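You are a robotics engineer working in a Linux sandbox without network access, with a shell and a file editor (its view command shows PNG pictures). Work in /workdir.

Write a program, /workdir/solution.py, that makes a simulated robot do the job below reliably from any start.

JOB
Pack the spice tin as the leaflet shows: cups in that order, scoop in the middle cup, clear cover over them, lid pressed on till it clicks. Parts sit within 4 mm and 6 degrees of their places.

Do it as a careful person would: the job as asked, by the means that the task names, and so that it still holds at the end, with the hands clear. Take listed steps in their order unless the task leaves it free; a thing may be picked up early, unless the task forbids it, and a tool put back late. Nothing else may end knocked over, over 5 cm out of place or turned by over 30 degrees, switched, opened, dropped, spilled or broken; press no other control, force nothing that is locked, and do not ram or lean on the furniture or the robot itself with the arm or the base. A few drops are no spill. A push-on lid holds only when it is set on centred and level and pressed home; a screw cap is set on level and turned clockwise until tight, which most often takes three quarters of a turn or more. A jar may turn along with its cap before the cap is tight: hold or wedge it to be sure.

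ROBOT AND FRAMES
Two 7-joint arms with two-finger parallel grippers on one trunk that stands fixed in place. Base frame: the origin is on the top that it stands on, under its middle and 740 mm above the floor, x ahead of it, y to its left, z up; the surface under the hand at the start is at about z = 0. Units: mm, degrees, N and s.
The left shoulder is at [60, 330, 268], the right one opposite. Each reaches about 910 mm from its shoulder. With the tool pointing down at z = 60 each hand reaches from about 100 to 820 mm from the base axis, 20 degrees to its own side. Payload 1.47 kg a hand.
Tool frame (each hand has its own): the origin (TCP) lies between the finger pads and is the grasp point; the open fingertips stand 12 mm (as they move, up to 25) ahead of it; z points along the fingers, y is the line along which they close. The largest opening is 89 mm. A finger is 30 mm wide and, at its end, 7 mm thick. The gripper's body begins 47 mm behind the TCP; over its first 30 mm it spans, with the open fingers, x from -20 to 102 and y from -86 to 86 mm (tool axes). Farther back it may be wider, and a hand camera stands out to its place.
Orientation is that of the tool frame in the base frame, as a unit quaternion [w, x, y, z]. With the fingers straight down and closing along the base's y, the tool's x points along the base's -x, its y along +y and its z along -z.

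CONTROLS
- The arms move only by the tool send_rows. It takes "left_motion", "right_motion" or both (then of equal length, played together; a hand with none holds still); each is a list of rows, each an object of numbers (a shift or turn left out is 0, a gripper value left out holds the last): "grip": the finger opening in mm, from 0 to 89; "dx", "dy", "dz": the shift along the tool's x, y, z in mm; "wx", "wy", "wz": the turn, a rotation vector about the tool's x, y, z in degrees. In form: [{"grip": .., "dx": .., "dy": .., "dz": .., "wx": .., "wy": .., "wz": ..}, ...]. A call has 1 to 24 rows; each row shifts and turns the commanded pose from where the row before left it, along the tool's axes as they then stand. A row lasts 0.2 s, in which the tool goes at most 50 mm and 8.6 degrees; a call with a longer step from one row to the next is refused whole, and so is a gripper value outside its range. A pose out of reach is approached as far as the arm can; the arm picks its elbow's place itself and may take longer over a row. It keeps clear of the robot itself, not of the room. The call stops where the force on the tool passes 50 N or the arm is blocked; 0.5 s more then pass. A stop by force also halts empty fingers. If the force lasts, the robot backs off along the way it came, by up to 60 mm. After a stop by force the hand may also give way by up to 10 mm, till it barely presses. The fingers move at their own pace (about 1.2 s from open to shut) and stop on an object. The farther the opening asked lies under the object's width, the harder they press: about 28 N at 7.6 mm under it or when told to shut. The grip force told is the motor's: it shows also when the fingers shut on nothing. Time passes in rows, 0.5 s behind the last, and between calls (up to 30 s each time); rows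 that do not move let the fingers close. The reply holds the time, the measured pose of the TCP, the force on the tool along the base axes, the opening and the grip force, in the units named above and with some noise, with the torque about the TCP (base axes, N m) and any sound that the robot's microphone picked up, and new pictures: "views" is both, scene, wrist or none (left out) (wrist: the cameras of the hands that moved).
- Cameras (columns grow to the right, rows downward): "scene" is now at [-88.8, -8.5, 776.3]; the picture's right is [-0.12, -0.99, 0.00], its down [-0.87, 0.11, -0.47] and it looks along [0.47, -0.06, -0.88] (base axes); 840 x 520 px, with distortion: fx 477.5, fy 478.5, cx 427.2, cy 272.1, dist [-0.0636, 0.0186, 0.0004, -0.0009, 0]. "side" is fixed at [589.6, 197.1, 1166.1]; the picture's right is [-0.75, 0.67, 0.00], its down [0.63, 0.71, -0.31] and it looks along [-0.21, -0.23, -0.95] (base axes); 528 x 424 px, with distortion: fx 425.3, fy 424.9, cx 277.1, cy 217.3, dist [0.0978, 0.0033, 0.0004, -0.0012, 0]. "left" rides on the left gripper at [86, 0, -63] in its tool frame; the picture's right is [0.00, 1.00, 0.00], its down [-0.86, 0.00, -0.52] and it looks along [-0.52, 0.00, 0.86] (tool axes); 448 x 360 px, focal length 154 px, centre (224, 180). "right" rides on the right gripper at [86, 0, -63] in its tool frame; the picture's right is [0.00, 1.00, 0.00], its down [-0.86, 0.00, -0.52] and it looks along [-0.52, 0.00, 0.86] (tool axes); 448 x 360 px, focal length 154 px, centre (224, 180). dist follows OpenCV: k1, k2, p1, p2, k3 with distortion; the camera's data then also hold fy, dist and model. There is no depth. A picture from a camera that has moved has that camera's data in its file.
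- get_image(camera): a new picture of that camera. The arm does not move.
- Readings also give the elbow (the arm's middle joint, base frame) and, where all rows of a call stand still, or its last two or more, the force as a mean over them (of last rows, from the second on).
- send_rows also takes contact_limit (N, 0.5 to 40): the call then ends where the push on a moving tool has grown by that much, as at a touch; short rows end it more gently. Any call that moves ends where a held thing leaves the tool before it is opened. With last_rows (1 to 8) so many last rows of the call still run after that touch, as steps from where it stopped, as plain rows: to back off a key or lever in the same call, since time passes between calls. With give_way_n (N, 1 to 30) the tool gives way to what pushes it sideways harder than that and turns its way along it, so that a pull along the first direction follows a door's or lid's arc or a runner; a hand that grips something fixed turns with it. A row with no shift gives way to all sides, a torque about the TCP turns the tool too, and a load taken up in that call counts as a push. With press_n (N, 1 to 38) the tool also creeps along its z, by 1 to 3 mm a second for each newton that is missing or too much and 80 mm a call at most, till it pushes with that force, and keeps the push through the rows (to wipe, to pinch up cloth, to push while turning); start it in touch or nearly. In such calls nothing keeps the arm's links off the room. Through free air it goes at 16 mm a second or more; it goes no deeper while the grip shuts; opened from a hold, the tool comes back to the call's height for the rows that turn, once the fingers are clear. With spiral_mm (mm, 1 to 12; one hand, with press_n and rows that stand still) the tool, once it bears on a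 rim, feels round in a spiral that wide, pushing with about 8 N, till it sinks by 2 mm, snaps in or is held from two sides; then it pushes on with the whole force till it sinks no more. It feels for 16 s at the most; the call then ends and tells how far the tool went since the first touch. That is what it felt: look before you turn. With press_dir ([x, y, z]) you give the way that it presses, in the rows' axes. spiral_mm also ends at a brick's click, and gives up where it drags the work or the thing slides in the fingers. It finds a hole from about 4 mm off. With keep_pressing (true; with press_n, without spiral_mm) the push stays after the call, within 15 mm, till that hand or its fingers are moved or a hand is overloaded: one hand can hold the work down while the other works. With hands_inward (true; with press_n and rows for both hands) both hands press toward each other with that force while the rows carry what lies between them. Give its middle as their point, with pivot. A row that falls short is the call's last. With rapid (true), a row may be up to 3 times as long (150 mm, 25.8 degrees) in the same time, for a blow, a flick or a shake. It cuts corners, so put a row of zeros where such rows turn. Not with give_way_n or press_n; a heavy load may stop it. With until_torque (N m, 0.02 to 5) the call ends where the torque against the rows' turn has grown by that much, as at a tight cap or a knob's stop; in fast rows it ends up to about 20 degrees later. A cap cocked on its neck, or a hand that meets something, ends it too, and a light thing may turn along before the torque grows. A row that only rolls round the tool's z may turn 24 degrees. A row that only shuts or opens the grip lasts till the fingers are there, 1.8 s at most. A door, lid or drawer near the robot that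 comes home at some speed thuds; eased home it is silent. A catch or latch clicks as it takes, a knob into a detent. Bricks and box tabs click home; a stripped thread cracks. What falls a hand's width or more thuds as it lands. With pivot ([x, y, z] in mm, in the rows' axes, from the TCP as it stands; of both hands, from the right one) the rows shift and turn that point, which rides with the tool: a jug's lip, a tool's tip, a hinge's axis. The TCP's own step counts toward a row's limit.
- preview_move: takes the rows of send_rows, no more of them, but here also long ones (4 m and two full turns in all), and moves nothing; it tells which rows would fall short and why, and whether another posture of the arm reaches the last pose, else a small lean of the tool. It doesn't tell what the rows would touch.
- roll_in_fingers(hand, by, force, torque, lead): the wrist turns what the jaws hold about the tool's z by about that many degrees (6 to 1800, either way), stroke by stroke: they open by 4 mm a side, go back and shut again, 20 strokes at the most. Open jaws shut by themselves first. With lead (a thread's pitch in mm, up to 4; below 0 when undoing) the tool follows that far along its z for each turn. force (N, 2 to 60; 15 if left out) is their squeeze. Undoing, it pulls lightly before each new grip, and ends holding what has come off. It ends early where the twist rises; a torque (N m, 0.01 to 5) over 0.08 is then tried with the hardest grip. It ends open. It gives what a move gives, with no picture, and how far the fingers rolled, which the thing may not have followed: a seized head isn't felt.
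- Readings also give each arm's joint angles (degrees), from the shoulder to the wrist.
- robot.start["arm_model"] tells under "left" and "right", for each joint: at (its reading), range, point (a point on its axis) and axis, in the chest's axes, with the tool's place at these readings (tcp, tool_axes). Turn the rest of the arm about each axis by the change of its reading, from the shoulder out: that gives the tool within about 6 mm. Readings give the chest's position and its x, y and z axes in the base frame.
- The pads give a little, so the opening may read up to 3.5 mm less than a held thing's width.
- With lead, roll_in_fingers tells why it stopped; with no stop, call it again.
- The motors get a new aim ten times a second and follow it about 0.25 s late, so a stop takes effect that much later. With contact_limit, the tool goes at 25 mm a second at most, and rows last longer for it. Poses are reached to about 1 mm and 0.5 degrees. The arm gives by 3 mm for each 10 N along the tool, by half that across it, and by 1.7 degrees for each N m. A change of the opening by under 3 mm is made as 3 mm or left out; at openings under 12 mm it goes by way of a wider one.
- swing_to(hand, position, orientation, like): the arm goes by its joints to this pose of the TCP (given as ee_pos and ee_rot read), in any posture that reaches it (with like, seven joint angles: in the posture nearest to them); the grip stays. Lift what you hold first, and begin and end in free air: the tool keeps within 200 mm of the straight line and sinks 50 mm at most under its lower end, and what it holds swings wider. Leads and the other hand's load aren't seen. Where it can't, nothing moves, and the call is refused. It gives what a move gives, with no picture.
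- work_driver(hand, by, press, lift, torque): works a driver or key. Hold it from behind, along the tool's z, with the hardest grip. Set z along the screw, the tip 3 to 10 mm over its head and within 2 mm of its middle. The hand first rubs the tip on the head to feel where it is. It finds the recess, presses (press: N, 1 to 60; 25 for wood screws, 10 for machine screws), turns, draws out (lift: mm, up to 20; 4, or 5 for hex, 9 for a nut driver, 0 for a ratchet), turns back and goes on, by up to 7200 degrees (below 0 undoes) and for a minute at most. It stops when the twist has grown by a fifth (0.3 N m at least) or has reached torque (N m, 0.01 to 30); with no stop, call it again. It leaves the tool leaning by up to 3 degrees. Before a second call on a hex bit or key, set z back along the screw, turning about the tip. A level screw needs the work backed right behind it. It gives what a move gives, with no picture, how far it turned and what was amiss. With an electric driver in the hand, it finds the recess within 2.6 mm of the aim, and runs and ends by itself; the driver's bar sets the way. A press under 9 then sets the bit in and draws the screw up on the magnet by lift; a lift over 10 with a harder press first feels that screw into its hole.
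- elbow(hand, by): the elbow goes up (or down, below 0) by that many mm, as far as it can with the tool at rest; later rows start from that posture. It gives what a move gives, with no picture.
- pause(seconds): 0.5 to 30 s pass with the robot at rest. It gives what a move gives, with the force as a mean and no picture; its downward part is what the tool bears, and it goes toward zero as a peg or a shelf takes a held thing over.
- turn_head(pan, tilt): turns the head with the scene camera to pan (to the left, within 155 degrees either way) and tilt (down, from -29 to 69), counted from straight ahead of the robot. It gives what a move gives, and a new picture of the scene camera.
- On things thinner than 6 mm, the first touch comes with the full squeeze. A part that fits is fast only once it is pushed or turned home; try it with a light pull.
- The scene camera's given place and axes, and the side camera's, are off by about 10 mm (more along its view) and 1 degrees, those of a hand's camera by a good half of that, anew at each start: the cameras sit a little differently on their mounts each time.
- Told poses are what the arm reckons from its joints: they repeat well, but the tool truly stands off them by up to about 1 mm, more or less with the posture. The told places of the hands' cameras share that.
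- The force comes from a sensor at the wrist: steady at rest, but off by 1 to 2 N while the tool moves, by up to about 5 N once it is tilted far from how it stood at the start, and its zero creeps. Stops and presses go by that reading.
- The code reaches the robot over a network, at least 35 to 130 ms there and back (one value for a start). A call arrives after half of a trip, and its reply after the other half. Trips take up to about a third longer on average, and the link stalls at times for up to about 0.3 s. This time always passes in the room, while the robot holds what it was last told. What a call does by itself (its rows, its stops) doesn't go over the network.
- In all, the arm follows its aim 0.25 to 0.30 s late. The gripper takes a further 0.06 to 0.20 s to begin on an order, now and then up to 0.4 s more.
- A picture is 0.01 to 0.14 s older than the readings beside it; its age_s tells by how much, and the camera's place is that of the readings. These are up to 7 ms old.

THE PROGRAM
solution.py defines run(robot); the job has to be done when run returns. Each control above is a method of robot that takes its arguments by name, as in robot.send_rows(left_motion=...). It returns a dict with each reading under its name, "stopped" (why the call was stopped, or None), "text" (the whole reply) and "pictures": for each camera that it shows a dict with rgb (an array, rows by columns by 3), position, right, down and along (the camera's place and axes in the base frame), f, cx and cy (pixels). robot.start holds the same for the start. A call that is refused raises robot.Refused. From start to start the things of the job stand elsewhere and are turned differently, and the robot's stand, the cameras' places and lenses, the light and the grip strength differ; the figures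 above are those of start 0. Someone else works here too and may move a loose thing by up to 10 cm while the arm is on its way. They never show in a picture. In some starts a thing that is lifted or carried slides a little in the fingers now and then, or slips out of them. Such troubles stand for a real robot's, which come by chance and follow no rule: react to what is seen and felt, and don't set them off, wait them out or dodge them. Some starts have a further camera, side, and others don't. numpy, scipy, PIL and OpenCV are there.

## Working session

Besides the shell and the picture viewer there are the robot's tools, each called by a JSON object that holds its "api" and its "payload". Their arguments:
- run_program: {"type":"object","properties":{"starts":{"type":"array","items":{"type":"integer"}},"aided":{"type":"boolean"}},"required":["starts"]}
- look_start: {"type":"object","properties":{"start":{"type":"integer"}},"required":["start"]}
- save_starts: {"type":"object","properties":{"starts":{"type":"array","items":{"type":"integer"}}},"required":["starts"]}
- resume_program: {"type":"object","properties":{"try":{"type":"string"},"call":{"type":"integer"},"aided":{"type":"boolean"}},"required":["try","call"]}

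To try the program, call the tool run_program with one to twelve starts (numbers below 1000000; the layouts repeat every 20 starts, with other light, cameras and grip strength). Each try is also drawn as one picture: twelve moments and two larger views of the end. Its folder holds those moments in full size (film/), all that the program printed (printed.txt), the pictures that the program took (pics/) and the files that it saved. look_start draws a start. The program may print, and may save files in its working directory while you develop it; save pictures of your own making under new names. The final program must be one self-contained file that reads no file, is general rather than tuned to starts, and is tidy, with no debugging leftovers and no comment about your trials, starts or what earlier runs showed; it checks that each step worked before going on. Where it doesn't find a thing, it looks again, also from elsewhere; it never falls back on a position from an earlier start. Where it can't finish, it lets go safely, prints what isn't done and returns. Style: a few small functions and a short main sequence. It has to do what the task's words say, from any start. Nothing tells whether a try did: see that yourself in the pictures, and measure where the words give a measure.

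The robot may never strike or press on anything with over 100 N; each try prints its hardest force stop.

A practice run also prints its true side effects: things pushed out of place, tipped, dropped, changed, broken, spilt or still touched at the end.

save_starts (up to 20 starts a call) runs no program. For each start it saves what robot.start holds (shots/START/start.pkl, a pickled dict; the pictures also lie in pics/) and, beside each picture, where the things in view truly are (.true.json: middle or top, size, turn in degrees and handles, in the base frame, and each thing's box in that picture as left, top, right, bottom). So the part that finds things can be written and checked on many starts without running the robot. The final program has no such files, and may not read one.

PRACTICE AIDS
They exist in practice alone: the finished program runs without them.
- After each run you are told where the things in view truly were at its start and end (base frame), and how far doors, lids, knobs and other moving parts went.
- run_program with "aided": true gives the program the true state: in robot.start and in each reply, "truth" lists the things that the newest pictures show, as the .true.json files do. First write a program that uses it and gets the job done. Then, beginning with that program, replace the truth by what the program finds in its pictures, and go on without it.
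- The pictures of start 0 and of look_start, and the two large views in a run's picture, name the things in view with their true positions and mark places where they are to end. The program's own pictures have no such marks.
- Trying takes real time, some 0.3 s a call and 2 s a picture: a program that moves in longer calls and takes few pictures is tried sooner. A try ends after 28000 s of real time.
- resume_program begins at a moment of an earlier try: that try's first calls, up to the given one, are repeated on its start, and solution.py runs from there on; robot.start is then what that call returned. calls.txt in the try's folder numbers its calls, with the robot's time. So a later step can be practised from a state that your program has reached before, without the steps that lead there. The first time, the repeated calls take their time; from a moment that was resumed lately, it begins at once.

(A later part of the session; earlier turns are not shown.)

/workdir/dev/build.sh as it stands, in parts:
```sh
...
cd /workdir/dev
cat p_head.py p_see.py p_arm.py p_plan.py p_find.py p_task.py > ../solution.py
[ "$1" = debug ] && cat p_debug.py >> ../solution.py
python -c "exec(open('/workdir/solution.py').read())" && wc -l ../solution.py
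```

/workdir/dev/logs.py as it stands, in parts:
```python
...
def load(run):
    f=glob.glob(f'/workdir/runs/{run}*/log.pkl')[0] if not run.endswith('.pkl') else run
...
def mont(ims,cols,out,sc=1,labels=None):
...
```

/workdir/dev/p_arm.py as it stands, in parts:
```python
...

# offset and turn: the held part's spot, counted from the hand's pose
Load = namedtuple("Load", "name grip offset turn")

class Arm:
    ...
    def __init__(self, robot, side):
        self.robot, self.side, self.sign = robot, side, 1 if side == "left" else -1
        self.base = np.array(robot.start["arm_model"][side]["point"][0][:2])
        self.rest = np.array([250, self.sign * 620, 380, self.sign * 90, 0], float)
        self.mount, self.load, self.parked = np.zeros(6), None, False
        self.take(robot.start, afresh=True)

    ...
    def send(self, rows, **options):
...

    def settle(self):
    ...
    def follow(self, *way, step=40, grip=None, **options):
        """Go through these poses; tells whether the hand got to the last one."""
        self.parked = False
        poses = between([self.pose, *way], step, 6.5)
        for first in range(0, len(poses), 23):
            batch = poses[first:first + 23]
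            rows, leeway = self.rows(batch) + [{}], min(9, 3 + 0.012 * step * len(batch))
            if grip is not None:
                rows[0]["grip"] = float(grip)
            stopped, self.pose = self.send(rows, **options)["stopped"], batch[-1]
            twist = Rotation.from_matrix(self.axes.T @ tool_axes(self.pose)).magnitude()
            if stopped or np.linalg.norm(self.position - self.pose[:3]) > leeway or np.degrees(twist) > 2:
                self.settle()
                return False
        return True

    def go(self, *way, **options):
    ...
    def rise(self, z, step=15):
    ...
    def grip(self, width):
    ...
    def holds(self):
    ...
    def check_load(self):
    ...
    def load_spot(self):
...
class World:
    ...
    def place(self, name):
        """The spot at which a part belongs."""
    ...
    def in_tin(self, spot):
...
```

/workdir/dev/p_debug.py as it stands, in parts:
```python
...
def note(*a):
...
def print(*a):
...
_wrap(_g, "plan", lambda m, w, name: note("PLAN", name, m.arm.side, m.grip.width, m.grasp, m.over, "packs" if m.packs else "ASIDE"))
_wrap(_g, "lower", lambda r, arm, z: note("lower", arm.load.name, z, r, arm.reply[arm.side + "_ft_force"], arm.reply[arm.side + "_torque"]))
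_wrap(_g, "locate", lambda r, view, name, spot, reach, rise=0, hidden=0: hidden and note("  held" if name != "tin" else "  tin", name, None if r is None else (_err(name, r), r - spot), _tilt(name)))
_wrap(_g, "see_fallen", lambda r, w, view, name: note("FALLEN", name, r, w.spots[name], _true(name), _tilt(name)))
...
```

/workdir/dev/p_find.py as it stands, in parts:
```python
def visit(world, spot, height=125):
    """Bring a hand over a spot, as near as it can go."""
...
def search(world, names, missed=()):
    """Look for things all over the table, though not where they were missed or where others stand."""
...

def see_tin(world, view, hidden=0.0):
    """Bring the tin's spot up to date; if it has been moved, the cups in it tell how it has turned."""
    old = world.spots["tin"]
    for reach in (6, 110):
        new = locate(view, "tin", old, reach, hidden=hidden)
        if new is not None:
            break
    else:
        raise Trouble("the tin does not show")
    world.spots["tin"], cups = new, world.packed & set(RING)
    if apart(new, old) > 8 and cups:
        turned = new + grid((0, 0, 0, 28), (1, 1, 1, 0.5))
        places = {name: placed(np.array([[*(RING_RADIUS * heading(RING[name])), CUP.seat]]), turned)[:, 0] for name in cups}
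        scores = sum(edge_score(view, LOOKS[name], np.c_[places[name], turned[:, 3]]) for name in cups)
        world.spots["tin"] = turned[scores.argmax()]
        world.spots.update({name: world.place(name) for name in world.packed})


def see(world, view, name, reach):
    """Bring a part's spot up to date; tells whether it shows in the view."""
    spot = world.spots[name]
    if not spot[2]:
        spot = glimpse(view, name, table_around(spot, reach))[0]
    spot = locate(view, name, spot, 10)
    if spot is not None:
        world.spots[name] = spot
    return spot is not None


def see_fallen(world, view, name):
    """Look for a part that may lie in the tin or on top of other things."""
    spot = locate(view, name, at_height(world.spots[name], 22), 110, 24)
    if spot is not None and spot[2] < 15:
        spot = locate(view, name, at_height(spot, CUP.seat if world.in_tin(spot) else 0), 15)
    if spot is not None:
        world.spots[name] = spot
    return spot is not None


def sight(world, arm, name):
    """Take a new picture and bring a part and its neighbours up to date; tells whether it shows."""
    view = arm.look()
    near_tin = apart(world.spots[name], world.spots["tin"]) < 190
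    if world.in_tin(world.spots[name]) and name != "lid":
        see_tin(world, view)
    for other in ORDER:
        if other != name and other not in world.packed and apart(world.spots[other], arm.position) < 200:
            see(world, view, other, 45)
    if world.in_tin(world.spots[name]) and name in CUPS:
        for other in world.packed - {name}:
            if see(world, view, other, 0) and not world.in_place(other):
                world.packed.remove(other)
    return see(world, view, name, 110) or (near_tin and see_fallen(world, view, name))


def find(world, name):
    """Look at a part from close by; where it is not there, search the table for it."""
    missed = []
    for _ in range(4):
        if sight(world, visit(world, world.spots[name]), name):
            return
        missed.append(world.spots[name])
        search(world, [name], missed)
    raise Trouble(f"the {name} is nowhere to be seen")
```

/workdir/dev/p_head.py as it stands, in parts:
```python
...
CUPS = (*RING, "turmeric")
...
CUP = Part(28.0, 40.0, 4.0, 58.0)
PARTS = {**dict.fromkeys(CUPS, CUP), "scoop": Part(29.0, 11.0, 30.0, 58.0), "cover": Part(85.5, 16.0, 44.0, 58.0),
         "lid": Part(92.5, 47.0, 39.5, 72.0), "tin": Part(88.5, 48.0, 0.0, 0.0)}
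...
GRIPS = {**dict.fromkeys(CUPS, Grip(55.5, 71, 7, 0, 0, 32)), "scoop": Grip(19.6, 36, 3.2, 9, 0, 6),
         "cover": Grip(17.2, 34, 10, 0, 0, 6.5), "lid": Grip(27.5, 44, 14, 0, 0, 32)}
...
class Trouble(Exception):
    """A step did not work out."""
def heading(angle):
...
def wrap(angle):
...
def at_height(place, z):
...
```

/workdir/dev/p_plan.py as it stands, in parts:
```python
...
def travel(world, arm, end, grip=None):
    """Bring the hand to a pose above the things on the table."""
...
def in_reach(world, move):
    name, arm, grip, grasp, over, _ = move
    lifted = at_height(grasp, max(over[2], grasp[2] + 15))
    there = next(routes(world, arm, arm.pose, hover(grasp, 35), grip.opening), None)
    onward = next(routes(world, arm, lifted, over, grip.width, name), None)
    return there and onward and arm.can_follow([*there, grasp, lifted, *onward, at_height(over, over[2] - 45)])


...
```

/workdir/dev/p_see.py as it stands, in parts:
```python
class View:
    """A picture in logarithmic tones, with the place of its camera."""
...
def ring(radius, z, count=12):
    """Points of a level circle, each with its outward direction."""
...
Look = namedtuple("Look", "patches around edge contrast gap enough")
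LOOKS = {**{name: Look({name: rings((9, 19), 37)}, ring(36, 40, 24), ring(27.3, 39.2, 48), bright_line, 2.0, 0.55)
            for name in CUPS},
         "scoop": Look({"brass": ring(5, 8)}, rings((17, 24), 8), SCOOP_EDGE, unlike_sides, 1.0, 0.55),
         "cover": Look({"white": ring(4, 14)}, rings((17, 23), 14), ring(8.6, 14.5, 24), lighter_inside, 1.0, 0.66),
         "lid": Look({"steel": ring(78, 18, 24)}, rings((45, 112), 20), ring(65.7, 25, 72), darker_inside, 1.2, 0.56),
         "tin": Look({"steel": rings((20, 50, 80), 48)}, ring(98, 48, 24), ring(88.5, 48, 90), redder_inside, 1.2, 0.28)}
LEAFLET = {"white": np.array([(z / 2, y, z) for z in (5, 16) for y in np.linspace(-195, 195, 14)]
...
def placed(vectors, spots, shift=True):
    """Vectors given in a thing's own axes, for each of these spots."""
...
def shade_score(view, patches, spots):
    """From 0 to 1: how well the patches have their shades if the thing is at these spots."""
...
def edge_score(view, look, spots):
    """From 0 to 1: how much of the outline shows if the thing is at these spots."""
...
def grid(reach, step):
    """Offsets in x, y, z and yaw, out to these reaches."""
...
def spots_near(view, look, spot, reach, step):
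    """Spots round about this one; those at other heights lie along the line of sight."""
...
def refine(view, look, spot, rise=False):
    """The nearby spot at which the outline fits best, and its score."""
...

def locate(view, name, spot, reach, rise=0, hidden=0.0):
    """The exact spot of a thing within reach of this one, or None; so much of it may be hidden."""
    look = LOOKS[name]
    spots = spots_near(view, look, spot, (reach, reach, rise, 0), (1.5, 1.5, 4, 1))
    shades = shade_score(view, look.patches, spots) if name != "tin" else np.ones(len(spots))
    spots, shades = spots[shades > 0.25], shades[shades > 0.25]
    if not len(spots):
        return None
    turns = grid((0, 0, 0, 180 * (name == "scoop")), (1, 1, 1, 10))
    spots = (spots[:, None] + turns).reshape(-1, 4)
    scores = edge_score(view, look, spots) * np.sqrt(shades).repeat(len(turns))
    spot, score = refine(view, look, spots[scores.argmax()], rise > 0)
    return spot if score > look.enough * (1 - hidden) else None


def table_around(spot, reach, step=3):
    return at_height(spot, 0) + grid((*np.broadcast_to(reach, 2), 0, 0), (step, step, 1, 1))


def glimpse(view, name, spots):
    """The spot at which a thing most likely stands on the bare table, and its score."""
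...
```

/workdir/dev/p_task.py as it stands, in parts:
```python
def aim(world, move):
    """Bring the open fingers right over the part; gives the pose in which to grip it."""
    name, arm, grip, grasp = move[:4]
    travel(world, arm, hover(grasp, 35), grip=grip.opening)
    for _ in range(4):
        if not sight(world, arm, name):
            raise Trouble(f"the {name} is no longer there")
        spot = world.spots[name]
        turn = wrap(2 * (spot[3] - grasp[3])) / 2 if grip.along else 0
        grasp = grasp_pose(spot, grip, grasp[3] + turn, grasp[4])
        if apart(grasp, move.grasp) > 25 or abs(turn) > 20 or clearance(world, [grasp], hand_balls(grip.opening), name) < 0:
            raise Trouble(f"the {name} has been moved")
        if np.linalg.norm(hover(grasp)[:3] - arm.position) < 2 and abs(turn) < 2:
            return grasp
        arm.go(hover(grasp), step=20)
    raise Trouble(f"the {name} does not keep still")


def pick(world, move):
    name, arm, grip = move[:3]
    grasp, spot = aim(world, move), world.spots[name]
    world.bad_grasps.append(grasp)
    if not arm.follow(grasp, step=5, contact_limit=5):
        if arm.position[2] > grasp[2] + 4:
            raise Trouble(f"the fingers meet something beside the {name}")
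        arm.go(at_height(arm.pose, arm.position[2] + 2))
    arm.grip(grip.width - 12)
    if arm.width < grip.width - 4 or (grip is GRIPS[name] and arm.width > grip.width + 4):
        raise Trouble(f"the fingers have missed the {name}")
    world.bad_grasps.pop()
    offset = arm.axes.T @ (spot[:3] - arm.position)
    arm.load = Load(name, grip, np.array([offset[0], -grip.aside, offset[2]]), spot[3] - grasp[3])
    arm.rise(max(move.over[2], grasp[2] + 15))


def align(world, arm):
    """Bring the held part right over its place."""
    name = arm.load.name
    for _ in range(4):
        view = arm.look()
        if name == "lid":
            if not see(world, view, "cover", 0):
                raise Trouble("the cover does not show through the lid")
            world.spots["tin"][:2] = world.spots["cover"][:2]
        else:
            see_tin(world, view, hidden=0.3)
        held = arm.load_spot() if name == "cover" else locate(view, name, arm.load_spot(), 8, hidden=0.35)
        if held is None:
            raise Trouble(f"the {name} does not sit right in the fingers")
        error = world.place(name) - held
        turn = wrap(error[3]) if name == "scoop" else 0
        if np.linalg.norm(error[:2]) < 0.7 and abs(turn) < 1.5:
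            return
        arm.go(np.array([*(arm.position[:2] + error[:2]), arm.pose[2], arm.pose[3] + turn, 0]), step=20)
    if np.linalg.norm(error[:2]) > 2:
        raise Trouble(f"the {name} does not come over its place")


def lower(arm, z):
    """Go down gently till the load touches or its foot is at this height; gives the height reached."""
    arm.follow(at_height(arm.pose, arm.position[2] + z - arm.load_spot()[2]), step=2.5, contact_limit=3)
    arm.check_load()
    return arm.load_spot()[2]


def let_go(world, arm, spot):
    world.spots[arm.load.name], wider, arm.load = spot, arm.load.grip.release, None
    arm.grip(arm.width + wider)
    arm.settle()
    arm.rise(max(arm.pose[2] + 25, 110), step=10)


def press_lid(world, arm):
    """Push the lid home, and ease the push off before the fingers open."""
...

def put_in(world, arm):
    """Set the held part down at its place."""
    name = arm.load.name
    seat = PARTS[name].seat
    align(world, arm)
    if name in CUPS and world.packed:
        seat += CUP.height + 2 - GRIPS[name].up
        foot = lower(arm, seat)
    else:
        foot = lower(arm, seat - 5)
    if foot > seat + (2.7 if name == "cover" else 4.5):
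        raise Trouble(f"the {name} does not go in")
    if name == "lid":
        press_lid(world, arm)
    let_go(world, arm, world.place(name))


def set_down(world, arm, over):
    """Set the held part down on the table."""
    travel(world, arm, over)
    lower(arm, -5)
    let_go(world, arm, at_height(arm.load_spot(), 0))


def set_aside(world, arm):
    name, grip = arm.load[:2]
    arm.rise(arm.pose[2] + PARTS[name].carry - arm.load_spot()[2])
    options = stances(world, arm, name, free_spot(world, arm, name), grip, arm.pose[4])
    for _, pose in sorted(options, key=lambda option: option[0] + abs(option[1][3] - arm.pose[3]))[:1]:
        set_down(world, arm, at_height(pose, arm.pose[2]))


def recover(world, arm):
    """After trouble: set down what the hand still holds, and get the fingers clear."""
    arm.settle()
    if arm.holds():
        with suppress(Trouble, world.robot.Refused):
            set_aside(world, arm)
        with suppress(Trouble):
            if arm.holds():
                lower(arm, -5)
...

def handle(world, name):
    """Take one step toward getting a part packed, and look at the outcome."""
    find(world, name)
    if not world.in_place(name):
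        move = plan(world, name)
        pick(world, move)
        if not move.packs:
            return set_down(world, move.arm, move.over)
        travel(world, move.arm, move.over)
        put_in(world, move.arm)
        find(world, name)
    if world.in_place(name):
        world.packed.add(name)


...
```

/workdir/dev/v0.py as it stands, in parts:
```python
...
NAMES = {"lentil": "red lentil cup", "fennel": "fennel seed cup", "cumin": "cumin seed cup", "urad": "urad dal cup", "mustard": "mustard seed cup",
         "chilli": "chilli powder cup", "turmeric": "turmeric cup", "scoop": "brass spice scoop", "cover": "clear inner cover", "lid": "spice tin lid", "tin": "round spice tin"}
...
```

View /workdir/view/b.png

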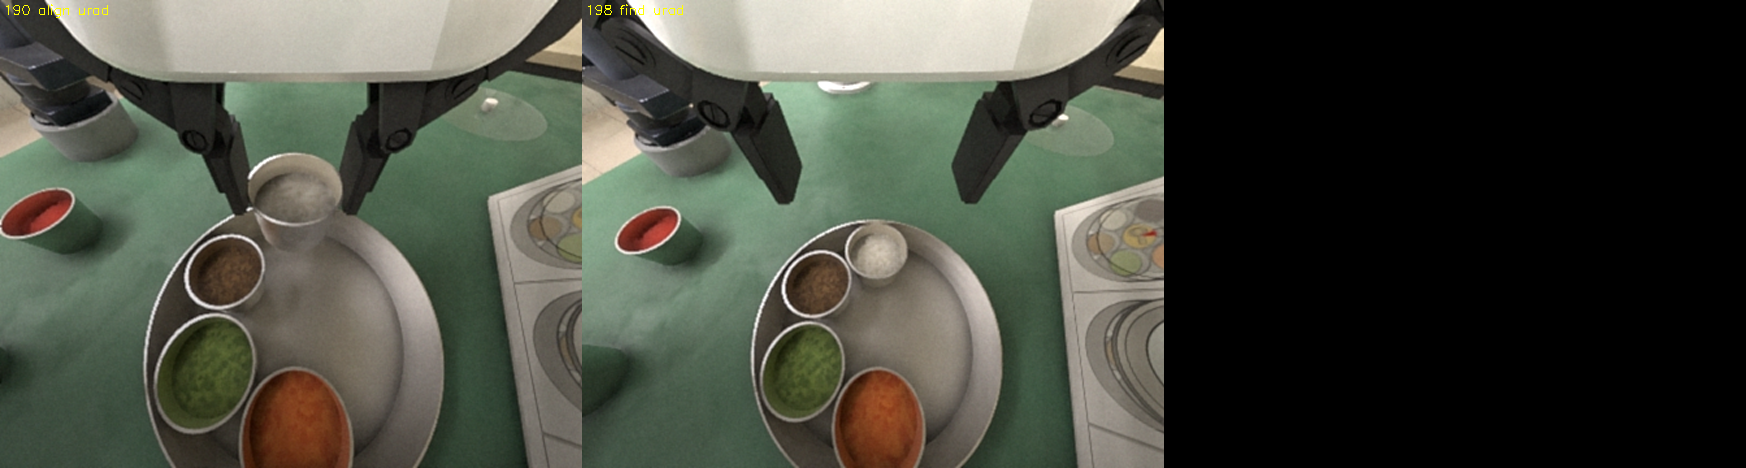

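View /workdir/view/a.png

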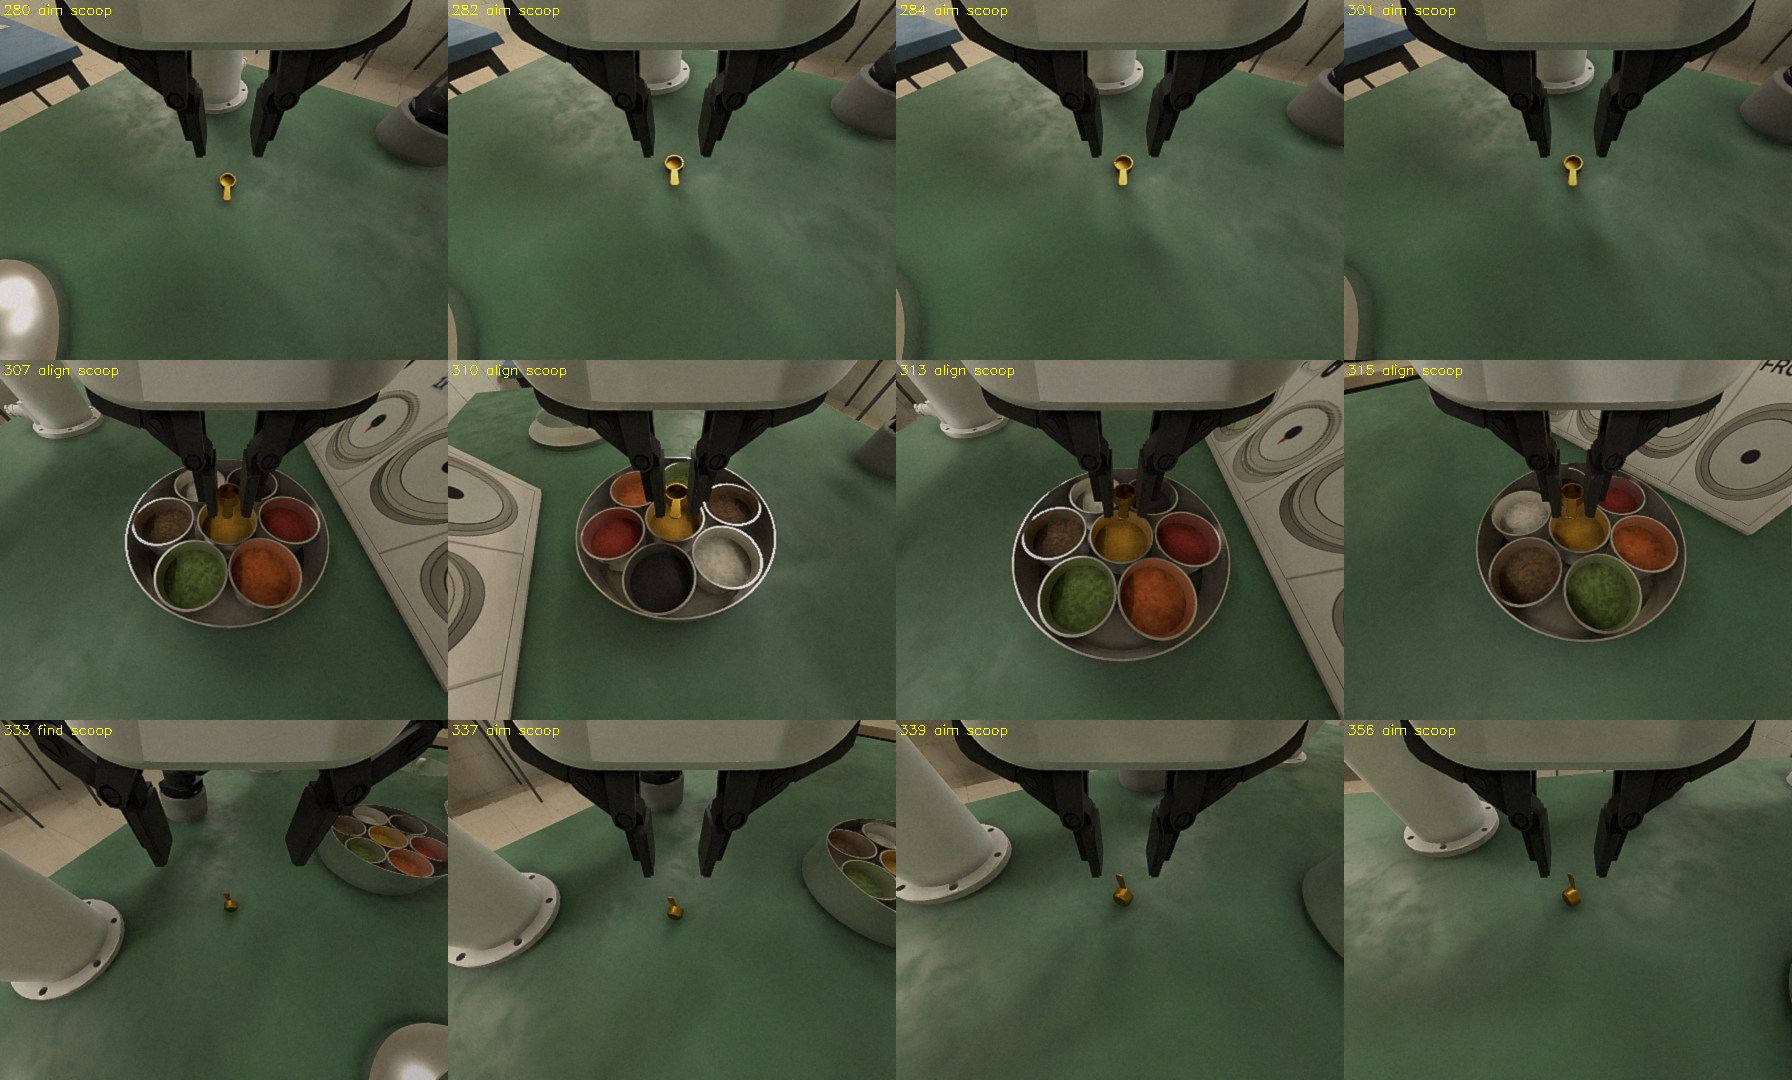

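```bash
cd /workdir; sed -n 312,326p runs/013_start26/calls.txt | cut -c1-260; cat > solution.py <<'EOF'
import numpy as np
def show(r,tag):
    t=[t for t in r.get('truth',[]) if 'scoop' in t['name']]
    print(tag,r.get('right_ee_pos'),r.get('right_ft_force'),r.get('right_width'),r.get('stopped'),[(x['centre'],x['yaw'],x['tilt'],x['foot_top_z']) for x in t])
def run(robot):
    show(robot.get_image(camera='right'),'now')
    for k in range(4):
        r=robot.send_rows(right_motion=[{'dz':2.5}]*5,contact_limit=3,views='wrist'); show(r,k)
EOF
```

```text
312 377.5 s send_rows
313 377.5 s get_image
314 380.0 s send_rows
315 380.0 s get_image
316 381.9 s send_rows
317 382.9 s send_rows
318 383.8 s send_rows
319 383.9 s preview_move
320 387.1 s send_rows
321 393.2 s send_rows
322 394.2 s send_rows
323 395.2 s send_rows
324 396.2 s send_rows
325 398.1 s send_rows
326 398.2 s preview_move
```

{"api": "resume_program", "payload": {"try": "013_start26", "call": 320, "aided": true}}

```text
start 26: the program ran to its end; ended at 394 s after 5 calls; force stops 0; side effects: dabba scoop is still touched; picture: runs/014_start26/film.png
truly, at the start (base frame, mm): round spice tin middle [384.0, 35.0, 24.0], turned 16.0 degrees; turmeric cup middle [172.0, -38.0, 20.0], turned -26.0 degrees; chilli powder cup middle [277.0, 492.0, 20.0], turned 30.0 degrees; mustard seed cup middle [230.0, 66.0, 20.0], turned -177.0 degrees; urad dal cup middle [456.0, 318.0, 20.0], turned -64.0 degrees; cumin seed cup middle [272.0, -153.0, 20.0], turned 140.0 degrees; fennel seed cup middle [362.0, 360.0, 20.0], turned 24.0 degrees; red lentil cup middle [162.0, 279.0, 20.0], turned -82.0 degrees; brass spice scoop middle [156.0, -255.0, 6.0], turned 64.0 degrees; clear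 inner cover middle [494.0, 565.0, 8.0], turned -160.0 degrees; spice tin lid middle [492.0, -286.0, 24.0], turned 163.0 degrees; leaflet middle [633.0, 116.0, 133.0], turned -88.0 degrees
truly, at the end (base frame, mm): round spice tin middle [384.0, 35.0, 24.0], turned 16.0 degrees; turmeric cup middle [384.0, 35.0, 24.0], turned -24.0 degrees; chilli powder cup middle [442.0, 35.0, 24.0], turned -78.0 degrees; mustard seed cup middle [412.0, 86.0, 24.0], turned -162.0 degrees; urad dal cup middle [355.0, 85.0, 24.0], turned -62.0 degrees; cumin seed cup middle [325.0, 35.0, 24.0], turned 140.0 degrees; fennel seed cup middle [355.0, -16.0, 24.0], turned 25.0 degrees; red lentil cup middle [412.0, -14.0, 24.0], turned -81.0 degrees; brass spice scoop middle [218.0, -208.0, 32.0], turned -94.0 degrees; clear inner cover middle [494.0, 565.0, 8.0], turned -160.0 degrees; spice tin lid middle [492.0, -286.0, 24.0], turned 163.0 degrees
now None None None None [([218.0, -208.0, 63.0], -94.0, 1, [58.0, 69.0])]
0 [218.5, -208.0, 76.7] [0.5, -0.1, 0.4] 19.6 None [([218.0, -208.0, 51.0], -94.0, 1, [46.0, 57.0])]
1 [219.1, -207.9, 63.5] [0.5, 0.0, 0.3] 19.6 None [([218.0, -208.0, 38.0], -94.0, 1, [33.0, 44.0])]
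2 [218.3, -207.7, 56.5] [0.4, 0.1, 0.3] 19.6 None [([218.0, -208.0, 31.0], -94.0, 1, [26.0, 37.0])]
3 [218.4, -207.7, 56.5] [0.5, -0.2, 0.3] 19.6 None [([218.0, -208.0, 32.0], -94.0, 1, [26.0, 37.0])]
```

```bash
cd /workdir; tail -22 runs/013_start23/notes.txt | cut -c1-200
cd dev; cat > vis.py <<'EOF'
import sys,glob,os; sys.path.insert(0,'/workdir/dev')
import data as _d
from data import load,mont,NAMES
exec(open('/workdir/dev/p_head.py').read()+open('/workdir/dev/p_see.py').read())
np.set_printoptions(suppress=True,precision=2,linewidth=170)
def runs(*pats):
    for pat in pats:
      for d in sorted(glob.glob('/workdir/runs/'+pat)):
        b=os.path.basename(d)
        if not os.path.exists(d+'/log.pkl'): continue
        if b<'013': yield from _d.runs(b); continue
        L=load(d+'/log.pkl'); T={}
        for e in L:
            T.update(e['truth']); e['T']={k:T[v] for k,v in NAMES.items() if v in T}; e['T']['leaflet']=T.get('leaflet'); e['mount']=e['used']; e['run']=b
        yield b,L
def tspot(t,name): 
    return np.array([*(t['centre'][:2]-(9*heading(t['yaw']) if name=='scoop' else 0*heading(0))),t['foot_top_z'][0],t['yaw'] if name=='scoop' else 0.])
def view(e): return View(e['pic'],e['mount'][:6])
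def tyaw(e): return Rotation.from_quat(np.roll(e['state'][e['cam']+'_ee_rot'],-1)).as_euler('ZYX',degrees=True)[0]
def px(v,P):
    q=(P-v.position)@v.axes; return q[:,:2]/q[:,2:]*v.picture['f']+[v.picture['cx'],v.picture['cy']]
def crop(e,v,P,k,size=240,marks=()):
    c=px(v,np.array([P[:3]]))[0]; s=size/(2*k)
    M=np.array([[-s,0,size/2+s*c[0]],[0,-s,size/2+s*c[1]]]); im=cv2.warpAffine(np.ascontiguousarray(e['pic']['rgb'][:,:,::-1]),M,(size,size),flags=cv2.INTER_CUBIC)
    for Q,col in marks:
        for u in px(v,Q): cv2.circle(im,tuple(int(round(x)) for x in M@[*u,1]),1,col,-1)
    return im
EOF
cat > s9.py <<'EOF'
from vis import *
ims=[];lab=[]
for r,L in runs('012_start2[379]','013_start23'):
    for e in L:
        if e['tag'] in('sight cover','check cover','held lid','find cover','aim cover') :
            v=view(e); s=tspot(e['T']['cover'],'cover')
            ims.append(crop(e,v,s+[0,0,10,0],25,240,[(placed(ring(8.6,16,24),s[None])[0],(255,0,255)),(placed(ring(8.6,3,24),s[None])[0],(0,255,255))])); lab.append('%s %s'%(r[-2:],e['tag']))
mont(ims,6,'../view/a.png',1,lab)
EOF
python s9.py
```

```text
 344.0 #303 sight lid True [ 365.2 -327.1    0.     0. ] err [-0.8  0.9  0.   0. ] tilt 0
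 346.1 #304   follow right [ 365.2 -327.1   56.8  -60.     0. ]  miss [0.3 0.1 0.5] 44.0
 347.4 #305   grip 15.5 27.6
 349.2 #306   follow right [ 365.2 -327.1  128.8  -60.     0. ]  miss [-0.7 -0.2 -0.2] 27.6
 352.6 #308   follow right [266.5   1.9 128.8 -60.    0. ]  miss [-0.4  0.9 -0.6] 27.6
 352.6 #309   held lid (array([-0.2,  0.6, -0. ,  0. ]), array([ 0.7, -1.2,  0. ,  0. ])) 0
 353.7 #310   follow right [265.3   2.8 128.8 -60.    0. ]  miss [ 0.8 -0.1  0.3] 27.6
 353.7 #311   held lid (array([-0.1,  0.7, -0.1,  0. ]), array([ 0.8, -1.2,  0. ,  0. ])) 0
 354.7 #312   follow right [265.1   2.8 128.8 -60.    0. ]  miss [-0.3 -0.4  0.1] 27.6
 354.7 #313   held lid (array([ 0. ,  0.4, -0.3,  0. ]), array([ 0.2, -1. ,  0. ,  0. ])) 0
 359.2 #315   follow right [265.1   2.8  91.7 -60.    0. ] FAILED miss [ 0.4 -0.4  5.9] 27.6
 359.2 #315 lower lid 34.5 40.4 [0.2, -0.5, -1.9] [-0.03, -0.05, 0.0]
 362.2 #316 HEARD snap
 362.2 #316 press {'press_n': 24, 'give_way_n': 2} [265.7, 2.3, 95.2] [-1.0, -2.1, 23.0] 27.6 None
 364.4 #317 press {'press_n': 1, 'give_way_n': 1} [264.2, -0.1, 95.1] [0.8, 1.6, -2.3] 27.6 None
 365.5 #318   grip 41.6 41.6
 367.9 #320   follow right [264.2  -0.1 120.1 -60.    0. ]  miss [0.4 0.3 0. ] 41.6
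 369.1 #322   follow right [265.5   1.5 137.3 -60.    0. ]  miss [-0.5  0.4  0.2] 88.1
 369.1 #323 sight lid True [264.7  -0.2  39.5   0. ] err [-0.3  0.8  0.5  0. ] tilt 0 off place [-0.8 -1.7  0.   0. ]
 370.2 #324   follow right [265.5   1.5 150.  -60.    0. ]  miss [ 0.4 -0.5 -0.3] 88.1
 374.4 #326   follow right [ 250. -620.  380.  -90.    0.]  miss [-3.  -0.7 -1.4] 88.1
 374.4 #327 PRINT GOOD len 1.3, fen 0.8, cum 1.1, ura 0.8, mus 1.4, chi 1.8, tur 1.0, sco 0.2 -1deg, cov 0.0, lid 0.0 turn 0
```

View /workdir/view/a.png

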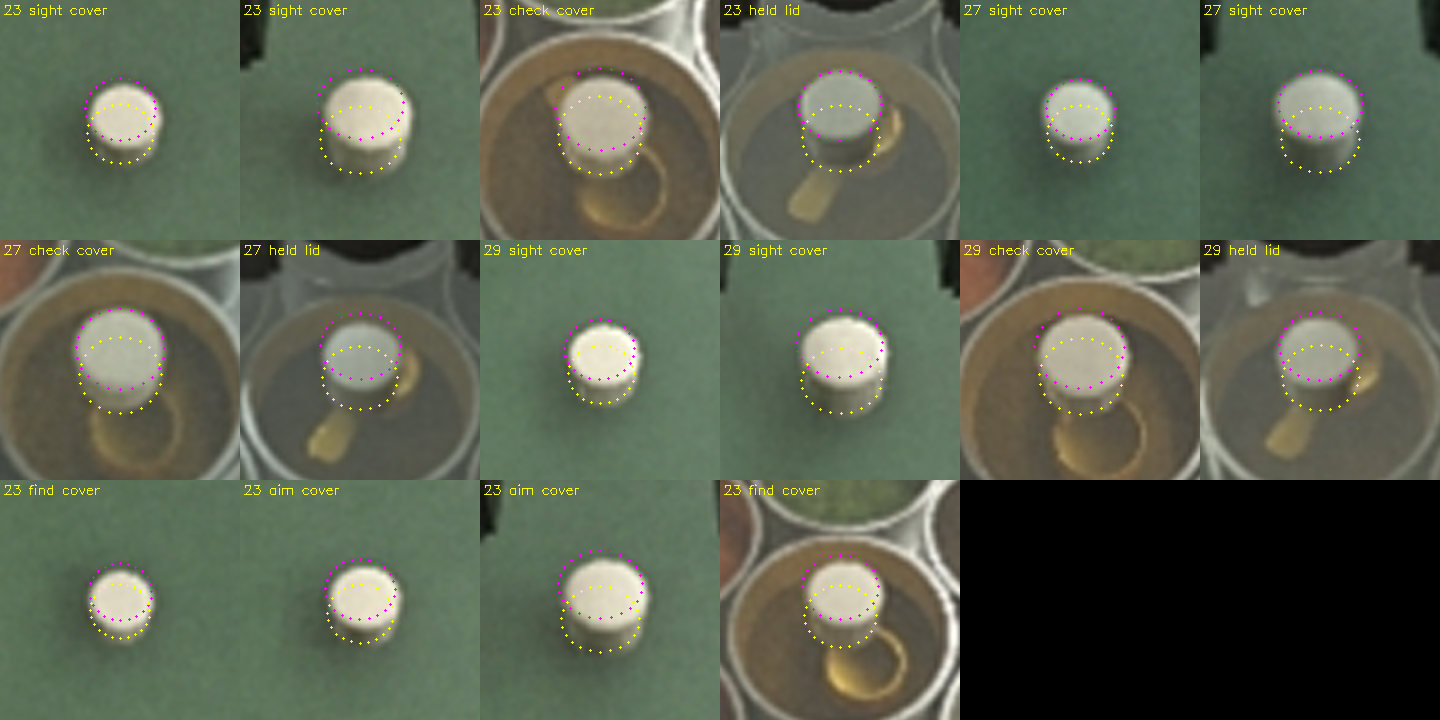

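```bash
cd /workdir/dev; cat > ed.py <<'EOF'
def sub(f,a,b):
    s=open(f).read(); assert s.count(a)==1,(f,a,s.count(a)); open(f,'w').write(s.replace(a,b))
def block(f,a,b,new):
    s=open(f).read(); i=s.index(a); j=s.index(b,i+1) if b else len(s); open(f,'w').write(s[:i]+new+s[j:])
EOF
python - <<'EOF'
from ed import *
sub('p_see.py','bright_line, 2.0, 0.55)','bright_line, 2.0, 0.36)')
sub('p_see.py','ring(8.6, 14.5, 24), lighter_inside, 1.0, 0.66)','ring(8.5, 13.8, 24), lighter_inside, 1.0, 0.52)')
sub('p_see.py','darker_inside, 1.2, 0.56)','darker_inside, 1.2, 0.38)')
sub('p_see.py','redder_inside, 1.2, 0.28)','redder_inside, 1.2, 0.2)')
sub('p_see.py','unlike_sides, 1.0, 0.55)','unlike_sides, 1.0, 0.45)')
block('p_see.py','def locate(','def table_around','''def locate(view, name, spot, reach, rise=0, turn=20):
    """The exact spot of a thing within reach of this one, or None. At an unknown height it must show more clearly."""
    look = LOOKS[name]
    spots = spots_near(view, look, spot, (reach, reach, rise, 0), (1.5, 1.5, 4, 1))
    shades = shade_score(view, look.patches, spots) if name != "tin" else np.ones(len(spots))
    spots, shades = spots[shades > 0.25], shades[shades > 0.25]
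    if not len(spots):
        return None
    turns = grid((0, 0, 0, turn * (name == "scoop")), (1, 1, 1, 10))
    spots = (spots[:, None] + turns).reshape(-1, 4)
    scores = edge_score(view, look, spots) * np.sqrt(shades).repeat(len(turns))
    spot, score = refine(view, look, spots[scores.argmax()], rise > 0)
    return spot if score > look.enough + 0.18 * (rise > 0) else None


''')
sub('p_arm.py','''# offset and turn: the held part's spot, counted from the hand's pose
Load = namedtuple("Load", "name grip offset turn")''','''# offset and turn: the held part's spot, counted from the hand's pose; origin: the pose in which it was taken
Load = namedtuple("Load", "name grip offset turn origin")''')
sub('p_arm.py','''            stopped, self.pose = self.send(rows, **options)["stopped"], batch[-1]
''','''            self.stopped, self.pose = self.send(rows, **options)["stopped"], batch[-1]
''')
sub('p_arm.py','if stopped or np','if self.stopped or np')
sub('p_arm.py','self.mount, self.load, self.parked = np.zeros(6), None, False','self.mount, self.load, self.parked, self.stopped = np.zeros(6), None, False, None')
sub('p_plan.py','''    name, arm, grip, grasp, over, _ = move
''','''    name, arm, grip, grasp, over, packs = move
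    down = at_height(over, over[2] - PARTS[name].carry + PARTS[name].seat * packs - 5)
''')
sub('p_plan.py','at_height(over, over[2] - 45)])','down])')
sub('p_find.py','def see_tin(world, view, hidden=0.0):','def see_tin(world, view):')
sub('p_find.py','old, reach, hidden=hidden)','old, reach)')
block('p_find.py','def see(world','def sight(','''def see(world, view, name, reach):
    """Bring a part's spot up to date; tells whether it shows in the view."""
    spot = world.spots[name]
    if spot[2]:
        spot = locate(view, name, spot, 10)
    else:
        spot = locate(view, name, glimpse(view, name, table_around(spot, reach))[0], 10, turn=180)
    if spot is not None and not spot[2] and world.in_tin(spot):
        spot = locate(view, name, at_height(spot, CUP.seat), 10)
    if spot is not None:
        world.spots[name] = spot
    return spot is not None


def see_fallen(world, view, name):
    """Look for a part that may lie in the tin or on top of other things."""
    spot = locate(view, name, at_height(world.spots[name], 22), 110, 24, turn=180)
    if spot is not None and spot[2] < 15:
        spot = locate(view, name, at_height(spot, CUP.seat if world.in_tin(spot) else 0), 15)
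    if spot is not None:
        world.spots[name] = spot
    return spot is not None


''')
block('p_find.py','def find(',None,'''def find(world, name):
    """Look at a part from close by; where it is not there, search the table for it."""
    missed = []
    for _ in range(3):
        with suppress(Trouble):
            if sight(world, visit(world, world.spots[name]), name):
                return
        missed.append(world.spots[name])
        search(world, [name], missed)
    world.spots[name] = missed[0]
    raise Trouble(f"the {name} is nowhere to be seen")
''')
sub('p_task.py','< 2 and abs(turn) < 2:','< 2.5 and abs(turn) < 5:')
sub('p_task.py','if arm.position[2] > grasp[2] + 4:','if arm.position[2] > grasp[2] + 4 or not arm.stopped:')
sub('p_task.py','spot[3] - grasp[3])\n    arm.rise','spot[3] - grasp[3], grasp)\n    arm.rise')
block('p_task.py','def align(','def let_go','''def align(world, arm):
    """Bring the held part over its place; gives the pose that would be exactly right."""
    name = arm.load.name
    for _ in range(4):
        view = arm.look()
        if name == "lid":
            if not see(world, view, "cover", 0):
                raise Trouble("the cover does not show through the lid")
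            world.spots["tin"][:2] = world.spots["cover"][:2]
        else:
            see_tin(world, view)
        held = arm.load_spot() if name == "cover" else locate(view, name, arm.load_spot(), 8)
        if held is None:
            raise Trouble(f"the {name} does not sit right in the fingers")
        error = world.place(name) - held
        turn = wrap(error[3]) if name == "scoop" else 0
        pose = np.array([*(arm.position[:2] + error[:2]), arm.pose[2], arm.pose[3] + turn, 0])
        if np.linalg.norm(error[:2]) < 1.5 and abs(turn) < 3:
            return pose
        arm.go(pose, step=20)
    raise Trouble(f"the {name} does not come over its place")


def lower(arm, pose, z):
    """Go down gently from this pose till the load touches or its foot is at z; gives the height of the foot."""
    arrived = arm.follow(pose, at_height(pose, arm.position[2] + z - arm.load_spot()[2]), step=2.5, contact_limit=3)
    arm.check_load()
    if not (arrived or arm.stopped):
        raise Trouble(f"the {arm.side} hand cannot go down there")
    return arm.load_spot()[2]


''')
block('p_task.py','def put_in(','def handle(','''def put_in(world, arm):
    """Set the held part down at its place. The fingers do not fit between the cups, so they stop over the rims."""
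    name = arm.load.name
    seat = PARTS[name].seat
    if name in CUPS and world.packed:
        seat += CUP.height + 2 - GRIPS[name].up
        foot = lower(arm, align(world, arm), seat)
    else:
        foot = lower(arm, align(world, arm), seat - 5)
    if foot > seat + (2.7 if name == "cover" else 4.5):
        raise Trouble(f"the {name} does not go in")
    if name == "lid":
        press_lid(world, arm)
    let_go(world, arm, world.place(name))


def set_down(world, arm, pose):
    """Carry the held part over this pose and set it down there."""
    arm.rise(arm.pose[2] + PARTS[arm.load.name].carry - arm.load_spot()[2])
    travel(world, arm, at_height(pose, arm.pose[2]))
    lower(arm, arm.pose, -5)
    let_go(world, arm, at_height(arm.load_spot(), 0))


def recover(world, arm):
    """After trouble: put back what the hand still holds, and get the fingers clear."""
    arm.settle()
    if arm.holds():
        with suppress(Trouble, world.robot.Refused):
            set_down(world, arm, arm.load.origin)
            see_tin(world, visit(world, world.spots["tin"]).look())
    if arm.holds():
        with suppress(Trouble):
            lower(arm, arm.pose, -5)
    if arm.load:
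        world.spots[arm.load.name], arm.load = at_height(arm.load_spot(), 0), None
    arm.grip(arm.width + 10)
    arm.follow(at_height(arm.pose, max(arm.pose[2], 120)), step=10)


''')
sub('p_debug.py','lambda r, arm, z: note("lower"','lambda r, arm, pose, z: note("lower"')
sub('p_debug.py','lambda r, view, name, spot, reach, rise=0, hidden=0: hidden and note(','lambda r, view, name, spot, reach, rise=0, turn=0: _sys._getframe(2).f_code.co_name in ("align", "see_tin") and note(')
EOF
./build.sh debug
```

```text
1016 ../solution.py
```

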